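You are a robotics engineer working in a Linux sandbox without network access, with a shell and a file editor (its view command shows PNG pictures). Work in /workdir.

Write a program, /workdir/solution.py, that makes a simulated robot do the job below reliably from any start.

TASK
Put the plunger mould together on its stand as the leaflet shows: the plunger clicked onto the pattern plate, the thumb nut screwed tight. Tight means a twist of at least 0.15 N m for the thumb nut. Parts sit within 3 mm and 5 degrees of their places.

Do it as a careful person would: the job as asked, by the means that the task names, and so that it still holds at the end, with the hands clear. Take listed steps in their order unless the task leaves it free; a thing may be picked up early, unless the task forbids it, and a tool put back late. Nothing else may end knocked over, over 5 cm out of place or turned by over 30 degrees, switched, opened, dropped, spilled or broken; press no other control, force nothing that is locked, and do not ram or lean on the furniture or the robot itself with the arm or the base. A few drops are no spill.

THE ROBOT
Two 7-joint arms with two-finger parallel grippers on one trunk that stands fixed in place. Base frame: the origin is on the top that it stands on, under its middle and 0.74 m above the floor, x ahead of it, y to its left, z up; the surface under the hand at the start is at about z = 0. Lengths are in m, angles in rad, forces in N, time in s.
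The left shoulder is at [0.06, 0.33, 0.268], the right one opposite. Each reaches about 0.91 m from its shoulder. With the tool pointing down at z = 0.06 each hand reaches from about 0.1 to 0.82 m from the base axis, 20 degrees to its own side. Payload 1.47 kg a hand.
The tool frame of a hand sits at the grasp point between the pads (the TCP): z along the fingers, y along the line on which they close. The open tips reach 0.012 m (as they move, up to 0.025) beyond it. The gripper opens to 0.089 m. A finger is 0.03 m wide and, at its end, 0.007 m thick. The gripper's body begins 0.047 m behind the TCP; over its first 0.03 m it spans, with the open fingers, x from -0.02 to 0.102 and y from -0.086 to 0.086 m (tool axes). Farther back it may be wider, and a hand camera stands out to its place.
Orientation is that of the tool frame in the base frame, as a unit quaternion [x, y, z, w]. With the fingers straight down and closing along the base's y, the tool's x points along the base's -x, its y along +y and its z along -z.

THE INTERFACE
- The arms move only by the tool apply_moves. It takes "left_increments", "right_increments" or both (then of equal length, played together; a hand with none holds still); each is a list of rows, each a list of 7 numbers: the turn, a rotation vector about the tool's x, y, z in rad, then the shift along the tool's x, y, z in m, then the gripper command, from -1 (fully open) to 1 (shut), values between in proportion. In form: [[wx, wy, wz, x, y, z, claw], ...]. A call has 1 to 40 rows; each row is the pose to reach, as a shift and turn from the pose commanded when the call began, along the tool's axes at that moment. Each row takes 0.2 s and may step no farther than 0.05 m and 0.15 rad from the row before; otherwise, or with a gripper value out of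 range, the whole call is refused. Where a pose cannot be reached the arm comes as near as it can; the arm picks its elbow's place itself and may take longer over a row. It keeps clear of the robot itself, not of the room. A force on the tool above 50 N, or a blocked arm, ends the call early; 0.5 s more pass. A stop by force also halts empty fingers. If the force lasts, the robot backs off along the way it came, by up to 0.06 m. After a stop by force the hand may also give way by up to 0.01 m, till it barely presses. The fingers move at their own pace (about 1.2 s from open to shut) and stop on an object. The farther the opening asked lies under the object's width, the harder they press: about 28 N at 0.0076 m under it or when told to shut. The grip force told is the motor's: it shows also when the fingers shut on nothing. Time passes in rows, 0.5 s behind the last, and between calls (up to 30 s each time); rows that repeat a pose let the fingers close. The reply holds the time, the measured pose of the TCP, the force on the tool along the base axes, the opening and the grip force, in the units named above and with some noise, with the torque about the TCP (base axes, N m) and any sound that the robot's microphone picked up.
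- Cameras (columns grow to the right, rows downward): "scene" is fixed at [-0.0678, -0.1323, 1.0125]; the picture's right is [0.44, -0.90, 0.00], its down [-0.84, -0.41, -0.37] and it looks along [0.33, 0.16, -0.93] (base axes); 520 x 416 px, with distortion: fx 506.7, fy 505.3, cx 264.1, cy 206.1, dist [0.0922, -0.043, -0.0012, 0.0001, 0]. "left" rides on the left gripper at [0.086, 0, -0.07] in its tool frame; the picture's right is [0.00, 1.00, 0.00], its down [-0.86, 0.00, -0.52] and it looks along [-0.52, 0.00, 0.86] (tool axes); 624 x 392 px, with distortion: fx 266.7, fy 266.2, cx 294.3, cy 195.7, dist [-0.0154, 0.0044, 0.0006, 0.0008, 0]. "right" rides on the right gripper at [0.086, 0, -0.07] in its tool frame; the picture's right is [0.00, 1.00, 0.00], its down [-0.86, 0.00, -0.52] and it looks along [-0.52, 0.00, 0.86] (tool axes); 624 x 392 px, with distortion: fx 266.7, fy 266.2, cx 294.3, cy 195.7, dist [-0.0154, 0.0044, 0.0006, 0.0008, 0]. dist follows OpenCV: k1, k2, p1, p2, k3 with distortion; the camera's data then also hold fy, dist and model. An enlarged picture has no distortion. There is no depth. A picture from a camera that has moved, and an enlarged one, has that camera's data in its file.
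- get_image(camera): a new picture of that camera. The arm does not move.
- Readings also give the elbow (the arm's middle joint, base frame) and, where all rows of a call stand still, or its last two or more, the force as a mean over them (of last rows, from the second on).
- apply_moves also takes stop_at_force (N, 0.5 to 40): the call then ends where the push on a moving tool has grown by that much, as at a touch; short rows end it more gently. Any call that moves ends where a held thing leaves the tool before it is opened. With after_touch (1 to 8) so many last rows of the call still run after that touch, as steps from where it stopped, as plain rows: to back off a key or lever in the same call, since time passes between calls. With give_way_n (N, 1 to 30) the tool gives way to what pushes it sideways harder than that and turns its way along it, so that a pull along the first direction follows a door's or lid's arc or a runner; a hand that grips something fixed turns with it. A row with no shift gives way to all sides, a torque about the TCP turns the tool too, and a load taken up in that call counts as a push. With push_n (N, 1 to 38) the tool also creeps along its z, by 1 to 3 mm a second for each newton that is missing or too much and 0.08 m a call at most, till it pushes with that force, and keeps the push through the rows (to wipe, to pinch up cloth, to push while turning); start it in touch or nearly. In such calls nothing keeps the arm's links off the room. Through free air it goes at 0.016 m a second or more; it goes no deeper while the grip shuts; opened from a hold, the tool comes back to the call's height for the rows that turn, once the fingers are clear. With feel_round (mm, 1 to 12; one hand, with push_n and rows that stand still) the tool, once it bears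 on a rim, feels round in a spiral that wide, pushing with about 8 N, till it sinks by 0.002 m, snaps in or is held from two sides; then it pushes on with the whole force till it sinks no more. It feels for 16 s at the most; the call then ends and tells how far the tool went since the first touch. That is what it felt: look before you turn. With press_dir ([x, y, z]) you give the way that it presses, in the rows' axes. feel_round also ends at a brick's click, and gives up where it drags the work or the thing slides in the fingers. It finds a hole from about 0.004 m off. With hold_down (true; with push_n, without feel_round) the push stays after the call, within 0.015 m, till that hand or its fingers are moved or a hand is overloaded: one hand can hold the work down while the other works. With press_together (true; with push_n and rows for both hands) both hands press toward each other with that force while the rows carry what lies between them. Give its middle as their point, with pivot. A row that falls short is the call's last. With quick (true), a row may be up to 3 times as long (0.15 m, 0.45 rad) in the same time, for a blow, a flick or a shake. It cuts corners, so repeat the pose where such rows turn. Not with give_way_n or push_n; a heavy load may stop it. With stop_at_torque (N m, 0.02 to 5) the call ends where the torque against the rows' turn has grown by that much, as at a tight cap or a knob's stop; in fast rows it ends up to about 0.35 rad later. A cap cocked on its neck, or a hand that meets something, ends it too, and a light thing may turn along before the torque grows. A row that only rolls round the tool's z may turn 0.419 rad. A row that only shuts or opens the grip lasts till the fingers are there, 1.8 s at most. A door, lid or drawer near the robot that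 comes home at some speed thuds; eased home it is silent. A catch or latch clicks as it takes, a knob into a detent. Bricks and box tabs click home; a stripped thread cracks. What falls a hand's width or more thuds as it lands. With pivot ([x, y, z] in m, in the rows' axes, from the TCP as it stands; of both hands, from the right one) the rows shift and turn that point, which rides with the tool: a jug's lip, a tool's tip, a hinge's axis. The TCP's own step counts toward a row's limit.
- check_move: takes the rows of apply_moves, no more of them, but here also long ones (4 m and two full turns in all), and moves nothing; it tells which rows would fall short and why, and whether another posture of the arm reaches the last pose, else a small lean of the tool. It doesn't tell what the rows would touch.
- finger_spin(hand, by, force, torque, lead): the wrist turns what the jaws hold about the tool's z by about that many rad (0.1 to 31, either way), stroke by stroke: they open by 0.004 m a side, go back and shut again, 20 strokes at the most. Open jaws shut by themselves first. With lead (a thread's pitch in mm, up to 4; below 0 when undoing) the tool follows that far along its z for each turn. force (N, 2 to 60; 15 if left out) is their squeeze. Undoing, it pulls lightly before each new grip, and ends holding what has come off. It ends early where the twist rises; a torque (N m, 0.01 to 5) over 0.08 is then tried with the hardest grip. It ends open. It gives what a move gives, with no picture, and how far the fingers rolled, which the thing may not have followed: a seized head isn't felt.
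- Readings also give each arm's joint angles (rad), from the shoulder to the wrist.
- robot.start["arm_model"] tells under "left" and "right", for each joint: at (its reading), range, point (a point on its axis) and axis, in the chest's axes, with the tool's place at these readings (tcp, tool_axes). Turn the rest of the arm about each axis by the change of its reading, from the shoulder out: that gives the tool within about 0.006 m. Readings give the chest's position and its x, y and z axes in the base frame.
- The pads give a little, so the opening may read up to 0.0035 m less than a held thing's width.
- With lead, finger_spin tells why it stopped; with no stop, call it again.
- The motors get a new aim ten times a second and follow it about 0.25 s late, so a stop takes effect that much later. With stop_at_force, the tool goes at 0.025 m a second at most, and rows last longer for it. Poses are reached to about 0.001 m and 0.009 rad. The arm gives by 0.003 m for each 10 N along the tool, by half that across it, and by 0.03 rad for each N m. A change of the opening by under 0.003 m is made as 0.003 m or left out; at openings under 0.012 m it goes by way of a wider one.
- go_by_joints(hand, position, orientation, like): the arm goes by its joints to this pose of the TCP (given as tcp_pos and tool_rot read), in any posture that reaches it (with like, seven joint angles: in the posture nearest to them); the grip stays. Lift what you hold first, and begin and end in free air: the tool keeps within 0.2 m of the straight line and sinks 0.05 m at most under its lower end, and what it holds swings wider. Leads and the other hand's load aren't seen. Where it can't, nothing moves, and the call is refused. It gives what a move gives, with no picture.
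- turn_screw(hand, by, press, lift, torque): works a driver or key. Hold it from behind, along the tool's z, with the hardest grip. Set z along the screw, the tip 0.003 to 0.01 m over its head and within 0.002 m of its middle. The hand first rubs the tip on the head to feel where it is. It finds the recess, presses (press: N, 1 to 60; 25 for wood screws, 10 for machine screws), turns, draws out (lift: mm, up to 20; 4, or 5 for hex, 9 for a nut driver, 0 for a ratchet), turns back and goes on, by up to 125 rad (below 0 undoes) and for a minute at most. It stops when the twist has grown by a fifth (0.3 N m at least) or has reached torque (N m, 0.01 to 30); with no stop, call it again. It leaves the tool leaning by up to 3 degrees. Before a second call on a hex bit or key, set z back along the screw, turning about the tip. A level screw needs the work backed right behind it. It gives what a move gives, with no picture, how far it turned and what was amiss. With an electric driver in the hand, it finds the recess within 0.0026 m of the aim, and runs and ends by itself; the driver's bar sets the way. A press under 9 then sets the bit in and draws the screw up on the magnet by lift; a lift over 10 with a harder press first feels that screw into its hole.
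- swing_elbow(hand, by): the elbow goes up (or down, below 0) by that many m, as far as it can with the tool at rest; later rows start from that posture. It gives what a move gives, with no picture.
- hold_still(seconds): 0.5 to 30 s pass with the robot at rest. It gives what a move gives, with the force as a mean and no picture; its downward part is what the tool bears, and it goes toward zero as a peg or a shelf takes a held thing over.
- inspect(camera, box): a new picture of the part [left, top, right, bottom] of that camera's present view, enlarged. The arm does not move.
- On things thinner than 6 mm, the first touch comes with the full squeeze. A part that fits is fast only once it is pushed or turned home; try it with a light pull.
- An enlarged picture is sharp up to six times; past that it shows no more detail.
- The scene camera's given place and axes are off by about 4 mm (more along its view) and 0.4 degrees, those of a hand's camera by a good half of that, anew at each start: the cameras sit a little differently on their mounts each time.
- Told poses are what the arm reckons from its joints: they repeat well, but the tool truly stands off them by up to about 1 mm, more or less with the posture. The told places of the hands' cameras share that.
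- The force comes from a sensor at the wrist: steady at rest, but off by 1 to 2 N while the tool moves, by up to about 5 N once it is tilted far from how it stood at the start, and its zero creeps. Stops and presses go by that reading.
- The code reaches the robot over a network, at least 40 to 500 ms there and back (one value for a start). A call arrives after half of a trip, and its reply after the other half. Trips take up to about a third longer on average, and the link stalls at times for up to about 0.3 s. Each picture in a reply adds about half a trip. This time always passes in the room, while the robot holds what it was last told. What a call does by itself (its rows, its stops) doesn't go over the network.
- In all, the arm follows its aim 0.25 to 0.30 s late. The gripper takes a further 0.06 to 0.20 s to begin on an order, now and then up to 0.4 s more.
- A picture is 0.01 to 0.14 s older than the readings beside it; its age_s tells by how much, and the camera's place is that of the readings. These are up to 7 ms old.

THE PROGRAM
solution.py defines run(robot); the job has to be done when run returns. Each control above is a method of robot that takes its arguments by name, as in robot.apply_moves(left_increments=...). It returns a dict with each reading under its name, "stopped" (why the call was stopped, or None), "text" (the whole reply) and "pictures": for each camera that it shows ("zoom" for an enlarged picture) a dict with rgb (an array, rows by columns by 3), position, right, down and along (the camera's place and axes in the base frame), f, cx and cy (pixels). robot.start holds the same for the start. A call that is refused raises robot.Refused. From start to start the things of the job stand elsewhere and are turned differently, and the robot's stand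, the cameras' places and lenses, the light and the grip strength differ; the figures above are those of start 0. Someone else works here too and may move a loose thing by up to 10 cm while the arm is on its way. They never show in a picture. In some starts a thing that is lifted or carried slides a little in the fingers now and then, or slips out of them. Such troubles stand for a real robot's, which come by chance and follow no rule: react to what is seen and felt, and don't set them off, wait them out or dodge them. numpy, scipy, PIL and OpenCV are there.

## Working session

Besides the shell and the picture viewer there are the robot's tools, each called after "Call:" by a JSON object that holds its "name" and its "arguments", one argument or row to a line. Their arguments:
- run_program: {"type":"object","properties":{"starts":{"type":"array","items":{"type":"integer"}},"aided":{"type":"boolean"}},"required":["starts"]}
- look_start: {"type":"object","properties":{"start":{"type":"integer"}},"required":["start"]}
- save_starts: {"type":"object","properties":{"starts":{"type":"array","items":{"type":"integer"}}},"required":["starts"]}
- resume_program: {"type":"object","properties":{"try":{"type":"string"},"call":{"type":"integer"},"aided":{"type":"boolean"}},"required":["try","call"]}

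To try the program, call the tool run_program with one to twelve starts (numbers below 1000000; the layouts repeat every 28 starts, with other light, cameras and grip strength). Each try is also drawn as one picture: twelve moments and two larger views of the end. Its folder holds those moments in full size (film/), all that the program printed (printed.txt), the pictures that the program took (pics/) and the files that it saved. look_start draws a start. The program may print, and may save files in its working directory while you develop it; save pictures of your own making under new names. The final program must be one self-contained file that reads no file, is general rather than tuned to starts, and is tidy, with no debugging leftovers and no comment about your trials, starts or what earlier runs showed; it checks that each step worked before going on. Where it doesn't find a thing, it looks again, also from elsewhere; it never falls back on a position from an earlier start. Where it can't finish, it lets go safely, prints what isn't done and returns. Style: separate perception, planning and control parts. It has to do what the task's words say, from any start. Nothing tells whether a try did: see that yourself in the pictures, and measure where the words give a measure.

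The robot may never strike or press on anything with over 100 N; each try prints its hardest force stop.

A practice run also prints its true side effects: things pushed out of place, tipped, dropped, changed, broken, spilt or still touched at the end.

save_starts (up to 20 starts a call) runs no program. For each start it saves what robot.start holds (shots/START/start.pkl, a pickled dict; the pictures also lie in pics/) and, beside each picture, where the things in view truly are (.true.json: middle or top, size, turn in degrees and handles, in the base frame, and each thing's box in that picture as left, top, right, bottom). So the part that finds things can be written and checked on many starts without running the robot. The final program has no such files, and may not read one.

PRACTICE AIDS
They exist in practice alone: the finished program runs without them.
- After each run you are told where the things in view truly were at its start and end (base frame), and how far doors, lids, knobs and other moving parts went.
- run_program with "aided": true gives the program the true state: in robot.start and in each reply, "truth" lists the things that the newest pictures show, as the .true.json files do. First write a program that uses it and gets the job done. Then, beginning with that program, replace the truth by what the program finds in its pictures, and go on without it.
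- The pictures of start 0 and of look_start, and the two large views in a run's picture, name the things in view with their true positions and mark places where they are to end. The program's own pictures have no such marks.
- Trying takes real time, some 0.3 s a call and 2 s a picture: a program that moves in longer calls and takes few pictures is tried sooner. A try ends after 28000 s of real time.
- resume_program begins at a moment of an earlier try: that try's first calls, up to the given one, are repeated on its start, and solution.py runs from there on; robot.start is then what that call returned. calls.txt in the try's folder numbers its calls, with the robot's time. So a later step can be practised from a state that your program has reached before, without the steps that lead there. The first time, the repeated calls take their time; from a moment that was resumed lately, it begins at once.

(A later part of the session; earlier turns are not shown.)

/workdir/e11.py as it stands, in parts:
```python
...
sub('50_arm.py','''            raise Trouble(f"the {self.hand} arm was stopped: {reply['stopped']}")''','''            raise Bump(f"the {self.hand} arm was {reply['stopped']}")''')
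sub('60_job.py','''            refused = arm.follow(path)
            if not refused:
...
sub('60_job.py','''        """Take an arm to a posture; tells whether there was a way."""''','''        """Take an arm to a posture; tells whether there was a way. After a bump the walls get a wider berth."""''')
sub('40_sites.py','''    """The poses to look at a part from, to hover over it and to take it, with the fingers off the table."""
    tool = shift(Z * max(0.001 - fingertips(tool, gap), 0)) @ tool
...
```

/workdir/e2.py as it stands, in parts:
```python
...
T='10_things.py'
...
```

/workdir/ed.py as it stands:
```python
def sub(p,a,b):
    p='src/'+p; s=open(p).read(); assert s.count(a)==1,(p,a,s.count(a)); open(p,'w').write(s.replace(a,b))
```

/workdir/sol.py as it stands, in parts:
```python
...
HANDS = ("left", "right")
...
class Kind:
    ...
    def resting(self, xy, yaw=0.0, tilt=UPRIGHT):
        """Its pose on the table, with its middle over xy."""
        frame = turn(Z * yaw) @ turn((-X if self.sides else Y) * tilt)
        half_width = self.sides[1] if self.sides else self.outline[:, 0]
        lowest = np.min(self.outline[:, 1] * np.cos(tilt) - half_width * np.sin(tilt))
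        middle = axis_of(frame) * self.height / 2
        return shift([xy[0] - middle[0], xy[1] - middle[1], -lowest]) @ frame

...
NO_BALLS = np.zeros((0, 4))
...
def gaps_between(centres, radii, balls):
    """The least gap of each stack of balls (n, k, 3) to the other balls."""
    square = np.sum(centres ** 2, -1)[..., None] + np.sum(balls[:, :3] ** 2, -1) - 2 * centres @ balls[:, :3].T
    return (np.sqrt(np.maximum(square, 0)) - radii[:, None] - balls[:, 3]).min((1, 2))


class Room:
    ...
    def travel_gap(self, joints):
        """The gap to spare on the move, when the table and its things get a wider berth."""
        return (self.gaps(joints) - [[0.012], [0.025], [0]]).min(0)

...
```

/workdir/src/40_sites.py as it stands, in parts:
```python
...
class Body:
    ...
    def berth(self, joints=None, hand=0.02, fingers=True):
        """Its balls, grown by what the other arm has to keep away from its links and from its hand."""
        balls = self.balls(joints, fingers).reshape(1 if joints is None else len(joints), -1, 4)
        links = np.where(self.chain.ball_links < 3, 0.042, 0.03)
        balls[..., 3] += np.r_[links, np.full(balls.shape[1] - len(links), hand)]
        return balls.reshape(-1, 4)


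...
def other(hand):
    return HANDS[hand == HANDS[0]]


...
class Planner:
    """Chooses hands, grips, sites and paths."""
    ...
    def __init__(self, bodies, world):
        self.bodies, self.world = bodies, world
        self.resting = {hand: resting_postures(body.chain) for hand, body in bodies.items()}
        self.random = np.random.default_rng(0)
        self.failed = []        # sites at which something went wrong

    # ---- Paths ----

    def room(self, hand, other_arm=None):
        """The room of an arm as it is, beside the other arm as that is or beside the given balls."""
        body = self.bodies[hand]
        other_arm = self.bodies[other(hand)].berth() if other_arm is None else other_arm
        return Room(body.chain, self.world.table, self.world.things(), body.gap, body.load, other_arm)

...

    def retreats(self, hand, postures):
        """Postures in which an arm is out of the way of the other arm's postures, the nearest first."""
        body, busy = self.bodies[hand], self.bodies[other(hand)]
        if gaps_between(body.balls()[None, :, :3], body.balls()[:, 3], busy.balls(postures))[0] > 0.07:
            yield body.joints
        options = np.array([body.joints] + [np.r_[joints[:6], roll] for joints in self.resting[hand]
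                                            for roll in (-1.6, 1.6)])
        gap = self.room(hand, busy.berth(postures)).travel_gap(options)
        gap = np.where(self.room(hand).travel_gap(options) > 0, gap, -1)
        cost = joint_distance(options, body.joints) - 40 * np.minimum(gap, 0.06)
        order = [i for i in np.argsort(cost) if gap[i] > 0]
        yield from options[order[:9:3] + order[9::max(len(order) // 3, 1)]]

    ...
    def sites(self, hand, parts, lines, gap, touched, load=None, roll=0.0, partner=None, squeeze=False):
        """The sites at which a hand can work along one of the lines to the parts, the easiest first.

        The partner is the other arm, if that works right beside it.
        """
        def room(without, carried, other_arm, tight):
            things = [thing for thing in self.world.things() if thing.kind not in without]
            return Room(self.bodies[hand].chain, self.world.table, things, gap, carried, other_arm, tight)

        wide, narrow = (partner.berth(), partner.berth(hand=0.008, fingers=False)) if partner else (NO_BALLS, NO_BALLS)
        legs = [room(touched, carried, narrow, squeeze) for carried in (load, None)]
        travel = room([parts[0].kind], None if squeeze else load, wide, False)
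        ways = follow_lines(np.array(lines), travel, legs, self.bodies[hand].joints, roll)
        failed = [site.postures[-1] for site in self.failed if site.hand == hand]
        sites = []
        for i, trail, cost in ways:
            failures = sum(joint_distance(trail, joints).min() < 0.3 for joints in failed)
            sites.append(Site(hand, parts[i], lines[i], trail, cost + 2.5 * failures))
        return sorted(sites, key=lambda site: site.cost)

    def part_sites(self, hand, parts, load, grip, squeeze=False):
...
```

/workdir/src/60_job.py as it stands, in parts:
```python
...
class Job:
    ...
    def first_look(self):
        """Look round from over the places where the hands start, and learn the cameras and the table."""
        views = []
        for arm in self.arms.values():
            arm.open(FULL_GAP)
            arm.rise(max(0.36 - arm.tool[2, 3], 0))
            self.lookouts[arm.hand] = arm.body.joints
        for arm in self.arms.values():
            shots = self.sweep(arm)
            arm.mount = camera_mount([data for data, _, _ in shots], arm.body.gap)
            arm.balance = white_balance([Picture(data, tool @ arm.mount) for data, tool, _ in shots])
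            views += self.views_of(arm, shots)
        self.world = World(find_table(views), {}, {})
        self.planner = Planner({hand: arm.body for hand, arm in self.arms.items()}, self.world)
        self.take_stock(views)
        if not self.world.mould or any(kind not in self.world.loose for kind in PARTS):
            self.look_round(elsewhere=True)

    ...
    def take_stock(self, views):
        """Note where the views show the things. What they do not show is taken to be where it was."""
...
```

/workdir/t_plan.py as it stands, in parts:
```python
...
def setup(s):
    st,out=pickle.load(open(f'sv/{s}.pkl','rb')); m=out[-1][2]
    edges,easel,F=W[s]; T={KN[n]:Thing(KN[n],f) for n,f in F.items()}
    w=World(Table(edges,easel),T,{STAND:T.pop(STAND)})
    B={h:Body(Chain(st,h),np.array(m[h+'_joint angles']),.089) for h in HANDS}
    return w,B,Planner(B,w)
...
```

```bash
cd /workdir && export OMP_NUM_THREADS=1 OPENBLAS_NUM_THREADS=1; cat > e12.py <<'E'
from ed import sub
sub('40_sites.py','''        self.random = np.random.default_rng(0)
        self.failed = []        # sites at which something went wrong
''','''        self.random = np.random.default_rng(0)
        self.parking = {hand: self.parking_places(hand) for hand in HANDS}
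        self.failed = []        # sites at which something went wrong
''')
sub('40_sites.py','''    def retreats(self, hand, postures):
''','''    def parking_places(self, hand):
        """The postures in which an idle arm can wait, in no order."""
        options = np.array([np.r_[joints[:6], roll] for joints in self.resting[hand] for roll in (-1.6, 1.6)])
        return self.random.permutation(options[self.room(hand, NO_BALLS).travel_gap(options) > 0])

    def leaves_room(self, site):
        """Whether the other arm has several places to wait in while one works at a site."""
        idle, places = self.bodies[other(site.hand)], 0
        busy = self.bodies[site.hand].berth(site.postures[::3])
        for postures in np.array_split(self.parking[other(site.hand)], 12):
            balls = idle.balls(postures).reshape(len(postures), -1, 4)
            places += np.sum(gaps_between(balls[..., :3], balls[0, :, 3], busy) > 0.015)
            if places > 3:
                return True
        return False

    def retreats(self, hand, postures):
''')
sub('40_sites.py','''        options = np.array([body.joints] + [np.r_[joints[:6], roll] for joints in self.resting[hand]
                                            for roll in (-1.6, 1.6)])
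''','''        options = np.vstack([body.joints, self.parking[hand]])
''')
sub('40_sites.py','''        return sorted(sites, key=lambda site: site.cost)
''','''        sites.sort(key=lambda site: site.cost)
        return sites if partner else list(itertools.dropwhile(lambda site: not self.leaves_room(site), sites))
''')
sub('40_sites.py','''        The partner is the other arm, if that works right beside it.
''','''        The partner is the other arm, if that works right beside it; else the first site leaves that arm room to wait.
''')
sub('60_job.py','''        self.planner = Planner({hand: arm.body for hand, arm in self.arms.items()}, self.world)
        self.take_stock(views)
''','''        self.planner = Planner({hand: arm.body for hand, arm in self.arms.items()}, self.world)
        self.take_stock(views)
''')
E
python e12.py; python build.py; python - <<'E'
from t_plan import *
for s in (17,4,22,3):
    w,B,P=setup(s); t=time.time(); P=Planner(B,w); print(s,{h:(len(P.resting[h]),len(P.parking[h])) for h in HANDS},time.time()-t)
E
(python t_plan.py 17 1 4 > o1.txt 2>&1 &  python t_plan.py 22 3 5 > o2.txt 2>&1; wait); cat o1.txt o2.txt
```

```text
17 {'left': (282, 64), 'right': (282, 455)} 0.5092883110046387
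4 {'left': (282, 62), 'right': (282, 455)} 0.4129321575164795
22 {'left': (282, 62), 'right': (282, 455)} 0.40682506561279297
3 {'left': (282, 439), 'right': (283, 216)} 0.4459223747253418
17: platR0(0.4,0.4;w2/2) plunL102(1.7,0.3;w3/2) >L47(1.3,2.4;2/2) >R0(0.2,0.2;w2/w2) barrR30(0.2,0.3;2/w2) spriR0(1.0,0.2;2/w2) collL-12(0.4,0.7;w2/2) handR0(0.5,0.2;2/w2) nutR0(1.7,0.1;2/w2) holdL75d(0.7,1.4;w5/w2,4) 43s
1: platL0(0.1,0.1;2/w2) plunR102(1.0,0.5;w4/2) >R58(0.3,2.6;2/4) >L0(0.3,0.2;w2/2) barrL30(0.2,0.3;w2/3) spriL15(1.2,0.1;3/2) collL22(0.8,0.0;3/3) handL0(2.2,0.2;w2/4) nutL0(2.0,0.1;3/3) holdL75d(0.7,1.1;w2/w2,2) 57s
4: platL22(1.4,0.1;2/2) plunL47(1.3,2.3;3/4) >L0(0.3,0.2;2/w2) barrL30(0.1,0.2;3/2) spriL15(0.2,0.1;2/2) collL0(0.3,0.1;3/w4) handR20(10.4,0.5;w3/w4) >L0(0.3,0.4;w2/w3) nutR0(0.4,0.7;w2/w3) holdL75d(0.7,0.7;2/w2,2) 48s
22: platL12(0.1,0.7;2/w2) plunR58(0.4,2.7;w2/2) >L0(0.2,1.0;w2/w2) barrL30(0.1,0.4;3/w2) spriR15(0.3,1.2;2/w2) collL0(0.3,0.9;w2/w2) handR-40(3.6,0.4;w3/w2) >L0(0.5,2.0;w2/w3) nutL0(0.3,1.7;3/w3) holdL75d(0.4,2.1;w2/w2,2) 55s
3: platL0(0.2,3.8;2/2) plunL47(1.4,2.5;4/w4) >R0(0.2,1.8;w2/w4) barrR30(0.4,0.7;2/w2) spriL35(1.3,0.9;w2/w2) >R0(0.3,1.2;w2/w2) collR12(0.4,0.3;3/w3) handR0(0.2,0.6;3/3) nutL-55(3.1,1.2;w2/2) >R0(0.2,0.3;w4/w3) holdL75d(1.0,0.4;2/xw2,2) 66s
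5: platL0(1.0,0.1;2/w2) plunL80(0.8,0.4;3/3) >L47(1.2,2.3;2/2) >L0(0.3,0.3;3/w2) barrL30(0.2,0.2;3/3) spriL30(3.2,0.0;w3/w3) collL0(1.1,0.1;w2/w2) handR0(1.1,1.1;2/w2) nutL-15(0.3,0.3;w3/2) >L0(0.3,0.4;2/w2) holdR75d(0.7,0.4;2/w2,2) 62s
```

```bash
cd /workdir && python - <<'E'
from ed import sub
sub('40_sites.py','''        idle, places = self.bodies[other(site.hand)], 0
        busy = self.bodies[site.hand].berth(site.postures[::3])
        for postures in np.array_split(self.parking[other(site.hand)], 12):
            balls''','''        idle, parking, places = self.bodies[other(site.hand)], self.parking[other(site.hand)], 0
        busy = self.bodies[site.hand].berth(site.postures[::3])
        for postures in (parking[i:i + 30] for i in range(0, len(parking), 30)):
            balls''')
E
python build.py hooks.py; awk 'length>120' sol.py; timeout 300 python t_plan.py 27
```

```text
27: platL0(0.2,1.0;2/2) plunR47(1.3,2.6;2/w4) >L0(0.4,0.7;w2/2) barrL30(0.2,0.4;2/2) spriL0(0.2,0.7;w2/2) collR22(1.9,1.6;w2/w3) handR-15(0.9,0.7;3/2) >L0(0.3,0.7;w2/2) nutL0(2.4,0.4;3/2) holdR75d(0.5,0.5;2/w2,2) 35s
```

Call:
{"name": "run_program", "arguments": {
  "starts": [157,143,162,141,172,173,182,194,170,187],
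  "aided": true
}}

```text
start 157: the program ran to its end; ended at 991 s after 582 calls; force stops 0; side effects: none; picture: runs/048_start157/film.png
truly, at the start (base frame, m): mould stand middle [0.148, 0.102, 0.026], turned 108.0 degrees; pattern plate middle [0.336, 0.153, 0.01], turned -119.0 degrees; mould barrel middle [0.329, -0.13, 0.037], turned -133.0 degrees; coil spring middle [0.331, -0.233, 0.023], turned 116.0 degrees; spring collar middle [0.176, -0.184, 0.005], turned -103.0 degrees; cross handle middle [0.377, -0.439, 0.007], turned 159.0 degrees; plunger middle [0.094, -0.103, 0.014], turned 36.0 degrees; thumb nut middle [0.224, -0.151, 0.01], turned -168.0 degrees; leaflet middle [0.612, -0.227, 0.133], turned -105.0 degrees; peg block middle [0.33, -0.31, 0.014], turned -90.0 degrees; sealed corn starch tub middle [0.65, -0.65, 0.064], turned -90.0 degrees
truly, at the end (base frame, m): mould stand middle [0.095, 0.173, 0.026], turned 105.0 degrees; pattern plate middle [0.095, 0.172, 0.058], turned -53.0 degrees; mould barrel middle [0.329, -0.13, 0.037], turned -133.0 degrees; coil spring middle [0.331, -0.233, 0.023], turned 116.0 degrees; spring collar middle [0.176, -0.184, 0.005], turned -103.0 degrees; cross handle middle [0.377, -0.439, 0.007], turned 159.0 degrees; plunger middle [0.094, -0.103, 0.014], turned 36.0 degrees; thumb nut middle [0.224, -0.151, 0.01], turned -168.0 degrees; leaflet middle [0.612, -0.227, 0.133], turned -105.0 degrees; peg block middle [0.33, -0.31, 0.014], turned -90.0 degrees
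A step went wrong: the pattern plate slipped out of the fingers.
A step went wrong: the mould is not where it was.
A step went wrong: no hand can bring the plunger to the mould.
A step went wrong: no hand can bring the plunger to the mould.
A step went wrong: no hand can bring the plunger to the mould.
A step went wrong: no hand can bring the plunger to the mould.
A step went wrong: no hand can bring the plunger to the mould.
A step went wrong: no hand can bring the plunger to the mould.
A step went wrong: no hand can bring the plunger to the mould.
A step went wrong: no hand can bring the plunger to the mould.
A step went wrong: no hand can bring the plunger to the mould.
A step went wrong: no hand can bring the plunger to the mould.
A step went wrong: no hand can bring the plunger to the mould.
A step went wrong: no hand can bring the plunger to the mould.
A step went wrong: no hand can bring the plunger to the mould.
A step went wrong: no hand can bring the plunger to the mould.
A step went wrong: no hand can bring the plunger to the mould.
A step went wrong: no hand can bring the plunger to the mould.
A step went wrong: no hand can bring the plunger to the mould.
A step went wrong: no hand can bring the plunger to the mould.
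Not done: the plunger is not on the mould; the barrel is not on the mould; the spring is not on the mould; the collar is not on the mould; the handle is not on the mould; the thumb nut is not on the mould; the thumb nut is not tight.
refused 0 calls 582 t 990.8 cpu 204

start 143: the program ran to its end; ended at 907 s after 534 calls; force stops 0; side effects: none; picture: runs/048_start143/film.png
truly, at the start (base frame, m): mould stand middle [0.095, 0.065, 0.026], turned -49.0 degrees; pattern plate middle [0.465, 0.365, 0.01], turned 132.0 degrees; mould barrel middle [0.399, 0.276, 0.037], turned -113.0 degrees; coil spring middle [0.267, 0.164, 0.008], turned -62.0 degrees; spring collar middle [0.483, 0.232, 0.005], turned 24.0 degrees; cross handle middle [0.317, 0.231, 0.007], turned -57.0 degrees; plunger middle [0.278, 0.38, 0.014], turned -80.0 degrees; thumb nut middle [0.157, 0.328, 0.01], turned -155.0 degrees; leaflet middle [0.553, 0.088, 0.133], turned -131.0 degrees; peg block middle [0.212, 0.155, 0.014], turned -155.0 degrees
truly, at the end (base frame, m): mould stand middle [0.095, 0.065, 0.026], turned -49.0 degrees; mould barrel middle [0.093, 0.065, 0.051], turned 38.0 degrees; coil spring middle [0.094, 0.065, 0.111], turned -153.0 degrees; spring collar middle [0.093, 0.066, 0.138], turned -96.0 degrees; cross handle middle [0.093, 0.065, 0.151], turned -159.0 degrees; thumb nut middle [0.094, 0.065, 0.167], turned 103.0 degrees; leaflet middle [0.553, 0.088, 0.133], turned -131.0 degrees; peg block middle [0.212, 0.155, 0.014], turned -155.0 degrees
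FINAL yaw -1.0 nut z 0.158 last T ['22.', '19.', '21.', '25.', '41.']
The mould is put together and the thumb nut is tight.
refused 1 calls 534 t 907.1 cpu 127

start 162: the program ran to its end; ended at 946 s after 595 calls; force stops 0; side effects: none; picture: runs/048_start162/film.png
truly, at the start (base frame, m): mould stand middle [0.138, -0.182, 0.026], turned 150.0 degrees; pattern plate middle [0.377, -0.023, 0.01], turned -56.0 degrees; mould barrel middle [0.27, 0.113, 0.037], turned -4.0 degrees; coil spring middle [0.328, -0.509, 0.023], turned 18.0 degrees; spring collar middle [0.377, -0.23, 0.005], turned -116.0 degrees; cross handle middle [0.17, -0.353, 0.007], turned 103.0 degrees; plunger middle [0.254, -0.168, 0.014], turned 68.0 degrees; thumb nut middle [0.31, -0.076, 0.01], turned -64.0 degrees; leaflet middle [0.615, -0.268, 0.133], turned -101.0 degrees; peg block middle [0.33, -0.31, 0.014], turned -90.0 degrees; sealed corn starch tub middle [0.65, -0.65, 0.064], turned -90.0 degrees
truly, at the end (base frame, m): mould stand middle [0.138, -0.182, 0.026], turned 150.0 degrees; mould barrel middle [0.137, -0.182, 0.051], turned 84.0 degrees; coil spring middle [0.136, -0.182, 0.111], turned 176.0 degrees; spring collar middle [0.136, -0.182, 0.138], turned -179.0 degrees; cross handle middle [0.137, -0.183, 0.151], turned -165.0 degrees; plunger middle [0.137, -0.182, 0.115], turned 104.0 degrees; thumb nut middle [0.137, -0.182, 0.167], turned -45.0 degrees; leaflet middle [0.615, -0.268, 0.133], turned -101.0 degrees; peg block middle [0.33, -0.31, 0.014], turned -90.0 degrees; sealed corn starch tub middle [0.65, -0.65, 0.064], turned -90.0 degrees
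A step went wrong: the plunger slipped out of the fingers.
A step went wrong: the handle slipped out of the fingers.
FINAL yaw -1.0 nut z 0.158 last T ['21.', '24.', '3.', '22.', '37.']
The mould is put together and the thumb nut is tight.
refused 0 calls 595 t 945.5 cpu 120

start 141: the program ran to its end; ended at 688 s after 467 calls; force stops 0; side effects: none; picture: runs/048_start141/film.png
truly, at the start (base frame, m): mould stand middle [0.162, -0.123, 0.026], turned 55.0 degrees; pattern plate middle [0.279, -0.031, 0.01], turned 156.0 degrees; mould barrel middle [0.337, -0.124, 0.037], turned 50.0 degrees; coil spring middle [0.122, -0.024, 0.023], turned -155.0 degrees; spring collar middle [0.17, -0.236, 0.005], turned 60.0 degrees; cross handle middle [0.238, -0.348, 0.007], turned -108.0 degrees; plunger middle [0.123, 0.141, 0.014], turned 148.0 degrees; thumb nut middle [0.061, -0.137, 0.01], turned -133.0 degrees; leaflet middle [0.564, -0.053, 0.133], turned -96.0 degrees; sealed corn starch tub middle [0.6, -0.6, 0.064], turned -90.0 degrees; peg block middle [0.28, -0.26, 0.014], turned -90.0 degrees
truly, at the end (base frame, m): mould stand middle [0.162, -0.123, 0.026], turned 55.0 degrees; pattern plate middle [0.163, -0.123, 0.058], turned 143.0 degrees; mould barrel middle [0.162, -0.122, 0.051], turned 170.0 degrees; coil spring middle [0.162, -0.123, 0.111], turned 143.0 degrees; spring collar middle [0.162, -0.123, 0.138], turned -61.0 degrees; cross handle middle [0.163, -0.122, 0.151], turned -40.0 degrees; plunger middle [0.163, -0.123, 0.115], turned -40.0 degrees; thumb nut middle [0.163, -0.123, 0.167], turned 32.0 degrees; leaflet middle [0.564, -0.053, 0.133], turned -96.0 degrees; sealed corn starch tub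 middle [0.6, -0.6, 0.064], turned -90.0 degrees; peg block middle [0.28, -0.26, 0.014], turned -90.0 degrees
FINAL yaw 0.0 nut z 0.158 last T ['21.', '22.', '22.', '16.', '39.']
The mould is put together and the thumb nut is tight.
refused 0 calls 467 t 687.8 cpu 94

start 172: the program ran to its end; ended at 680 s after 463 calls; force stops 0; side effects: none; picture: runs/048_start172/film.png
truly, at the start (base frame, m): mould stand middle [0.27, -0.169, 0.026], turned 11.0 degrees; pattern plate middle [0.125, 0.003, 0.01], turned -36.0 degrees; mould barrel middle [0.421, -0.259, 0.037], turned -119.0 degrees; coil spring middle [0.232, -0.301, 0.023], turned -38.0 degrees; spring collar middle [0.282, -0.083, 0.005], turned 47.0 degrees; cross handle middle [0.184, -0.322, 0.007], turned -101.0 degrees; plunger middle [0.437, -0.028, 0.014], turned 19.0 degrees; thumb nut middle [0.4, -0.336, 0.01], turned 105.0 degrees; peg block middle [0.33, -0.31, 0.014], turned -90.0 degrees; leaflet middle [0.618, -0.211, 0.133], turned -86.0 degrees; sealed corn starch tub middle [0.65, -0.65, 0.064], turned -90.0 degrees
truly, at the end (base frame, m): mould stand middle [0.27, -0.169, 0.026], turned 11.0 degrees; pattern plate middle [0.27, -0.17, 0.058], turned -42.0 degrees; mould barrel middle [0.27, -0.17, 0.051], turned -179.0 degrees; coil spring middle [0.27, -0.17, 0.111], turned -39.0 degrees; spring collar middle [0.27, -0.17, 0.138], turned 17.0 degrees; cross handle middle [0.27, -0.169, 0.151], turned 118.0 degrees; plunger middle [0.27, -0.17, 0.115], turned 27.0 degrees; thumb nut middle [0.27, -0.17, 0.167], turned -135.0 degrees; leaflet middle [0.618, -0.211, 0.133], turned -86.0 degrees; peg block middle [0.33, -0.31, 0.014], turned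 -90.0 degrees; sealed corn starch tub middle [0.65, -0.65, 0.064], turned -90.0 degrees
FINAL yaw -1.0 nut z 0.158 last T ['21.', '22.', '24.', '32.', '45.']
The mould is put together and the thumb nut is tight.
refused 0 calls 463 t 680.5 cpu 93

start 173: the program ran to its end; ended at 767 s after 502 calls; force stops 0; side effects: none; picture: runs/048_start173/film.png
truly, at the start (base frame, m): mould stand middle [0.272, -0.215, 0.026], turned 93.0 degrees; pattern plate middle [0.184, 0.014, 0.01], turned 106.0 degrees; mould barrel middle [0.423, -0.059, 0.037], turned -30.0 degrees; coil spring middle [0.135, -0.251, 0.023], turned -47.0 degrees; spring collar middle [0.176, -0.199, 0.005], turned 113.0 degrees; cross handle middle [0.312, -0.442, 0.007], turned 44.0 degrees; plunger middle [0.217, -0.083, 0.014], turned -117.0 degrees; thumb nut middle [0.229, -0.134, 0.01], turned -80.0 degrees; leaflet middle [0.627, -0.129, 0.133], turned -99.0 degrees; peg block middle [0.33, -0.31, 0.014], turned -90.0 degrees; sealed corn starch tub middle [0.65, -0.65, 0.064], turned -90.0 degrees
truly, at the end (base frame, m): mould stand middle [0.272, -0.215, 0.026], turned 93.0 degrees; pattern plate middle [0.273, -0.216, 0.058], turned 30.0 degrees; mould barrel middle [0.273, -0.217, 0.051], turned 90.0 degrees; coil spring middle [0.274, -0.217, 0.111], turned -63.0 degrees; spring collar middle [0.273, -0.216, 0.138], turned 173.0 degrees; cross handle middle [0.273, -0.216, 0.151], turned -57.0 degrees; plunger middle [0.273, -0.216, 0.115], turned 121.0 degrees; thumb nut middle [0.273, -0.216, 0.167], turned 177.0 degrees; leaflet middle [0.627, -0.129, 0.133], turned -99.0 degrees; peg block middle [0.33, -0.31, 0.014], turned -90.0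 degrees; sealed corn starch tub middle [0.65, -0.65, 0.064], turned -90.0 degrees
FINAL yaw -2.0 nut z 0.158 last T ['16.', '22.', '23.', '25.', '44.']
The mould is put together and the thumb nut is tight.
refused 0 calls 502 t 767.2 cpu 105

start 182: the program ran to its end; ended at 778 s after 491 calls; force stops 0; side effects: none; picture: runs/048_start182/film.png
truly, at the start (base frame, m): mould stand middle [0.197, -0.134, 0.026], turned -24.0 degrees; pattern plate middle [0.383, -0.02, 0.01], turned 132.0 degrees; mould barrel middle [0.203, 0.139, 0.037], turned 17.0 degrees; coil spring middle [0.405, -0.307, 0.023], turned 28.0 degrees; spring collar middle [0.301, -0.227, 0.005], turned -36.0 degrees; cross handle middle [0.197, -0.361, 0.007], turned 83.0 degrees; plunger middle [0.408, -0.186, 0.014], turned -123.0 degrees; thumb nut middle [0.2, -0.449, 0.01], turned -157.0 degrees; leaflet middle [0.615, -0.133, 0.133], turned -90.0 degrees; peg block middle [0.33, -0.31, 0.014], turned -90.0 degrees; sealed corn starch tub middle [0.65, -0.65, 0.064], turned -90.0 degrees
truly, at the end (base frame, m): mould stand middle [0.197, -0.134, 0.026], turned -24.0 degrees; pattern plate middle [0.197, -0.135, 0.058], turned -44.0 degrees; mould barrel middle [0.197, -0.135, 0.051], turned 73.0 degrees; coil spring middle [0.197, -0.135, 0.111], turned -110.0 degrees; spring collar middle [0.197, -0.134, 0.138], turned 5.0 degrees; cross handle middle [0.197, -0.136, 0.151], turned 25.0 degrees; plunger middle [0.197, -0.135, 0.115], turned -155.0 degrees; thumb nut middle [0.197, -0.135, 0.167], turned -101.0 degrees; leaflet middle [0.615, -0.133, 0.133], turned -90.0 degrees; peg block middle [0.33, -0.31, 0.014], turned -90.0 degrees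; sealed corn starch tub middle [0.65, -0.65, 0.064], turned -90.0 degrees
FINAL yaw 0.0 nut z 0.158 last T ['23.', '20.', '20.', '30.', '39.']
The mould is put together and the thumb nut is tight.
refused 0 calls 491 t 778.1 cpu 109

start 194: the program ran to its end; ended at 828 s after 460 calls; force stops 0; side effects: none; picture: runs/048_start194/film.png
truly, at the start (base frame, m): mould stand middle [0.192, -0.12, 0.026], turned 149.0 degrees; pattern plate middle [0.327, -0.055, 0.01], turned 172.0 degrees; mould barrel middle [0.312, -0.166, 0.037], turned -10.0 degrees; coil spring middle [0.103, -0.105, 0.023], turned 120.0 degrees; spring collar middle [0.209, -0.346, 0.005], turned 65.0 degrees; cross handle middle [0.341, -0.348, 0.007], turned 136.0 degrees; plunger middle [0.23, 0.095, 0.014], turned -51.0 degrees; thumb nut middle [0.378, -0.248, 0.01], turned -142.0 degrees; leaflet middle [0.568, -0.145, 0.133], turned -106.0 degrees; peg block middle [0.28, -0.26, 0.014], turned -90.0 degrees; sealed corn starch tub middle [0.6, -0.6, 0.064], turned -90.0 degrees
truly, at the end (base frame, m): mould stand middle [0.192, -0.12, 0.026], turned 149.0 degrees; pattern plate middle [0.193, -0.12, 0.058], turned 48.0 degrees; mould barrel middle [0.193, -0.121, 0.051], turned 15.0 degrees; coil spring middle [0.193, -0.121, 0.111], turned -95.0 degrees; spring collar middle [0.193, -0.12, 0.138], turned -151.0 degrees; cross handle middle [0.193, -0.121, 0.151], turned 21.0 degrees; plunger middle [0.193, -0.12, 0.115], turned 20.0 degrees; thumb nut middle [0.193, -0.12, 0.167], turned -74.0 degrees; leaflet middle [0.568, -0.145, 0.133], turned -106.0 degrees; sealed corn starch tub middle [0.6, -0.6, 0.064], turned -90.0 degrees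; peg block middle [0.28, -0.26, 0.014], turned -90.0 degrees
FINAL yaw -1.0 nut z 0.158 last T ['27.', '26.', '27.', '3.', '42.']
The mould is put together and the thumb nut is tight.
refused 0 calls 460 t 827.7 cpu 94

start 170: the program ran to its end; ended at 869 s after 481 calls; force stops 0; side effects: none; picture: runs/048_start170/film.png
truly, at the start (base frame, m): mould stand middle [0.219, 0.075, 0.026], turned 52.0 degrees; mould barrel middle [0.15, 0.207, 0.037], turned -61.0 degrees; coil spring middle [0.194, -0.106, 0.023], turned 95.0 degrees; spring collar middle [0.23, -0.149, 0.005], turned -8.0 degrees; cross handle middle [0.252, -0.263, 0.007], turned -102.0 degrees; plunger middle [0.285, 0.259, 0.014], turned -157.0 degrees; thumb nut middle [0.352, -0.033, 0.01], turned -2.0 degrees; leaflet middle [0.551, -0.066, 0.133], turned -71.0 degrees; peg block middle [0.28, -0.06, 0.014], turned -90.0 degrees
truly, at the end (base frame, m): mould stand middle [0.218, 0.075, 0.026], turned 52.0 degrees; pattern plate middle [0.218, 0.075, 0.058], turned -78.0 degrees; mould barrel middle [0.217, 0.075, 0.051], turned 103.0 degrees; spring collar middle [0.217, 0.075, 0.138], turned 6.0 degrees; cross handle middle [0.218, 0.075, 0.151], turned -145.0 degrees; plunger middle [0.218, 0.075, 0.115], turned 120.0 degrees; thumb nut middle [0.218, 0.075, 0.167], turned 95.0 degrees; leaflet middle [0.551, -0.066, 0.133], turned -71.0 degrees; peg block middle [0.28, -0.06, 0.014], turned -90.0 degrees
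FINAL yaw -5.0 nut z 0.158 last T ['23.', '21.', '25.', '28.', '40.']
The mould is put together and the thumb nut is tight.
refused 0 calls 481 t 868.8 cpu 124

start 187: the program ran to its end; ended at 783 s after 520 calls; force stops 0; side effects: none; picture: runs/048_start187/film.png
truly, at the start (base frame, m): mould stand middle [0.221, 0.26, 0.026], turned 14.0 degrees; pattern plate middle [0.281, 0.389, 0.01], turned -143.0 degrees; mould barrel middle [0.43, 0.2, 0.037], turned -6.0 degrees; coil spring middle [0.071, 0.231, 0.023], turned -157.0 degrees; spring collar middle [0.333, 0.221, 0.005], turned 80.0 degrees; cross handle middle [0.352, 0.288, 0.007], turned -26.0 degrees; plunger middle [0.433, 0.449, 0.014], turned 24.0 degrees; thumb nut middle [0.183, 0.022, 0.01], turned -5.0 degrees; leaflet middle [0.545, 0.013, 0.133], turned -130.0 degrees; peg block middle [0.226, 0.113, 0.014], turned -135.0 degrees
truly, at the end (base frame, m): mould stand middle [0.221, 0.261, 0.026], turned 14.0 degrees; mould barrel middle [0.221, 0.262, 0.051], turned 174.0 degrees; coil spring middle [0.221, 0.262, 0.111], turned -117.0 degrees; spring collar middle [0.221, 0.262, 0.138], turned -145.0 degrees; cross handle middle [0.22, 0.262, 0.151], turned 121.0 degrees; plunger middle [0.22, 0.262, 0.115], turned 120.0 degrees; thumb nut middle [0.22, 0.262, 0.167], turned 88.0 degrees; leaflet middle [0.545, 0.013, 0.133], turned -130.0 degrees; peg block middle [0.226, 0.113, 0.014], turned -135.0 degrees
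A step went wrong: the fingers missed the thumb nut.
FINAL yaw -1.0 nut z 0.158 last T ['20.', '20.', '22.', '26.', '35.']
The mould is put together and the thumb nut is tight.
refused 0 calls 520 t 782.9 cpu 112
```

```bash
cd /workdir && grep -c -E "leant|blocked" runs/048*/log.txt | grep -v ":0"; grep -E "TROUBLE|STOCK|mould |PLAN" runs/048_start157/log.txt | head -14 | cut -c1-150; echo; for r in 170 172; do n=$(grep -n "PLAN hold" runs/048_start$r/log.txt | tail -1 | cut -d: -f1); tail -n +$n runs/048_start$r/log.txt | grep -E " apply " | tail -n 112 | python -c "
import sys,re
o=''
for l in sys.stdin:
    m=re.search(r'\] (\w) apply (\d+) (\{.*?\})? ?p \[.*?\] F \[(.*?)\] T \[(.*?)\] g ([\d.]+)',l)
    F=[float(x) for x in m[4].split()];T=[float(x) for x in m[5].split()]
    o+=('|' if float(m[6])>35 and not o.endswith('|') else '' if float(m[6])>35 else f\"{'P' if m[3] else ''}{m[2]}:{T[2]:.0f} \")
print(o)"; done
```

```text
[19 22] STOCK
[19 22] PLAN pattern plate 0 right 0 0.2 0.2 final
[33 67] TROUBLE the pattern plate slipped out of the fingers
[58 104] STOCK
[62 114] PLAN pattern plate 0 right 0 0.1 0.2 final
[76 140] mould stand share 0.41 NONE
[76 140] TROUBLE the mould is not where it was
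[108 186] STOCK
[108 186] PLAN pattern plate 0 right 22 0.5 0.4 final
[127 220] mould stand share 0.83 moved [-0.7 -0.5 -0. ] err [-0.3 -0.4  0. ]
[134 230] TROUBLE no hand can bring the plunger to the mould
[159 274] STOCK
[163 284] TROUBLE no hand can bring the plunger to the mould
[185 318] STOCK

|1:2 4:1 |1:3 4:4 |1:2 4:1 |1:2 4:6 |1:3 4:8 |1:2 4:15 |1:2 |1:-1 4:-3 |1:2 4:3 |1:1 4:3 1:3 P2:1 P4:3 1:2 1:1 1:1 |1:2 P2:0 P4:8 1:5 1:4 1:4 |1:2 P2:-2 P4:12 1:7 1:5 1:3 |1:3 |1:1 1:15 1:17 1:22 1:16 1:18 1:15 1:18 1:20 1:19 1:17 1:18 1:18 1:18 1:20 1:20 1:20 1:21 1:22 1:24 1:23 1:20 1:26 1:21 1:23 1:21 1:22 |1:3 1:23 1:21 1:25 1:28 1:40 |
|1:0 4:4 |1:2 4:2 |1:0 4:3 |1:2 4:4 |1:2 4:2 |1:1 4:10 |1:0 |1:1 4:2 |1:1 4:0 |1:1 4:0 1:2 P2:0 P4:2 1:1 1:2 1:2 |1:0 P2:1 P4:4 1:2 1:3 1:2 |1:2 P2:1 P4:8 1:6 1:5 1:3 |1:0 P2:2 P4:14 1:8 1:6 1:5 |1:2 |1:1 1:16 1:19 1:19 1:18 1:19 1:18 1:18 1:18 1:20 1:18 1:19 1:22 1:20 1:20 1:21 1:20 1:23 1:21 1:22 1:24 1:32 1:45 |
```

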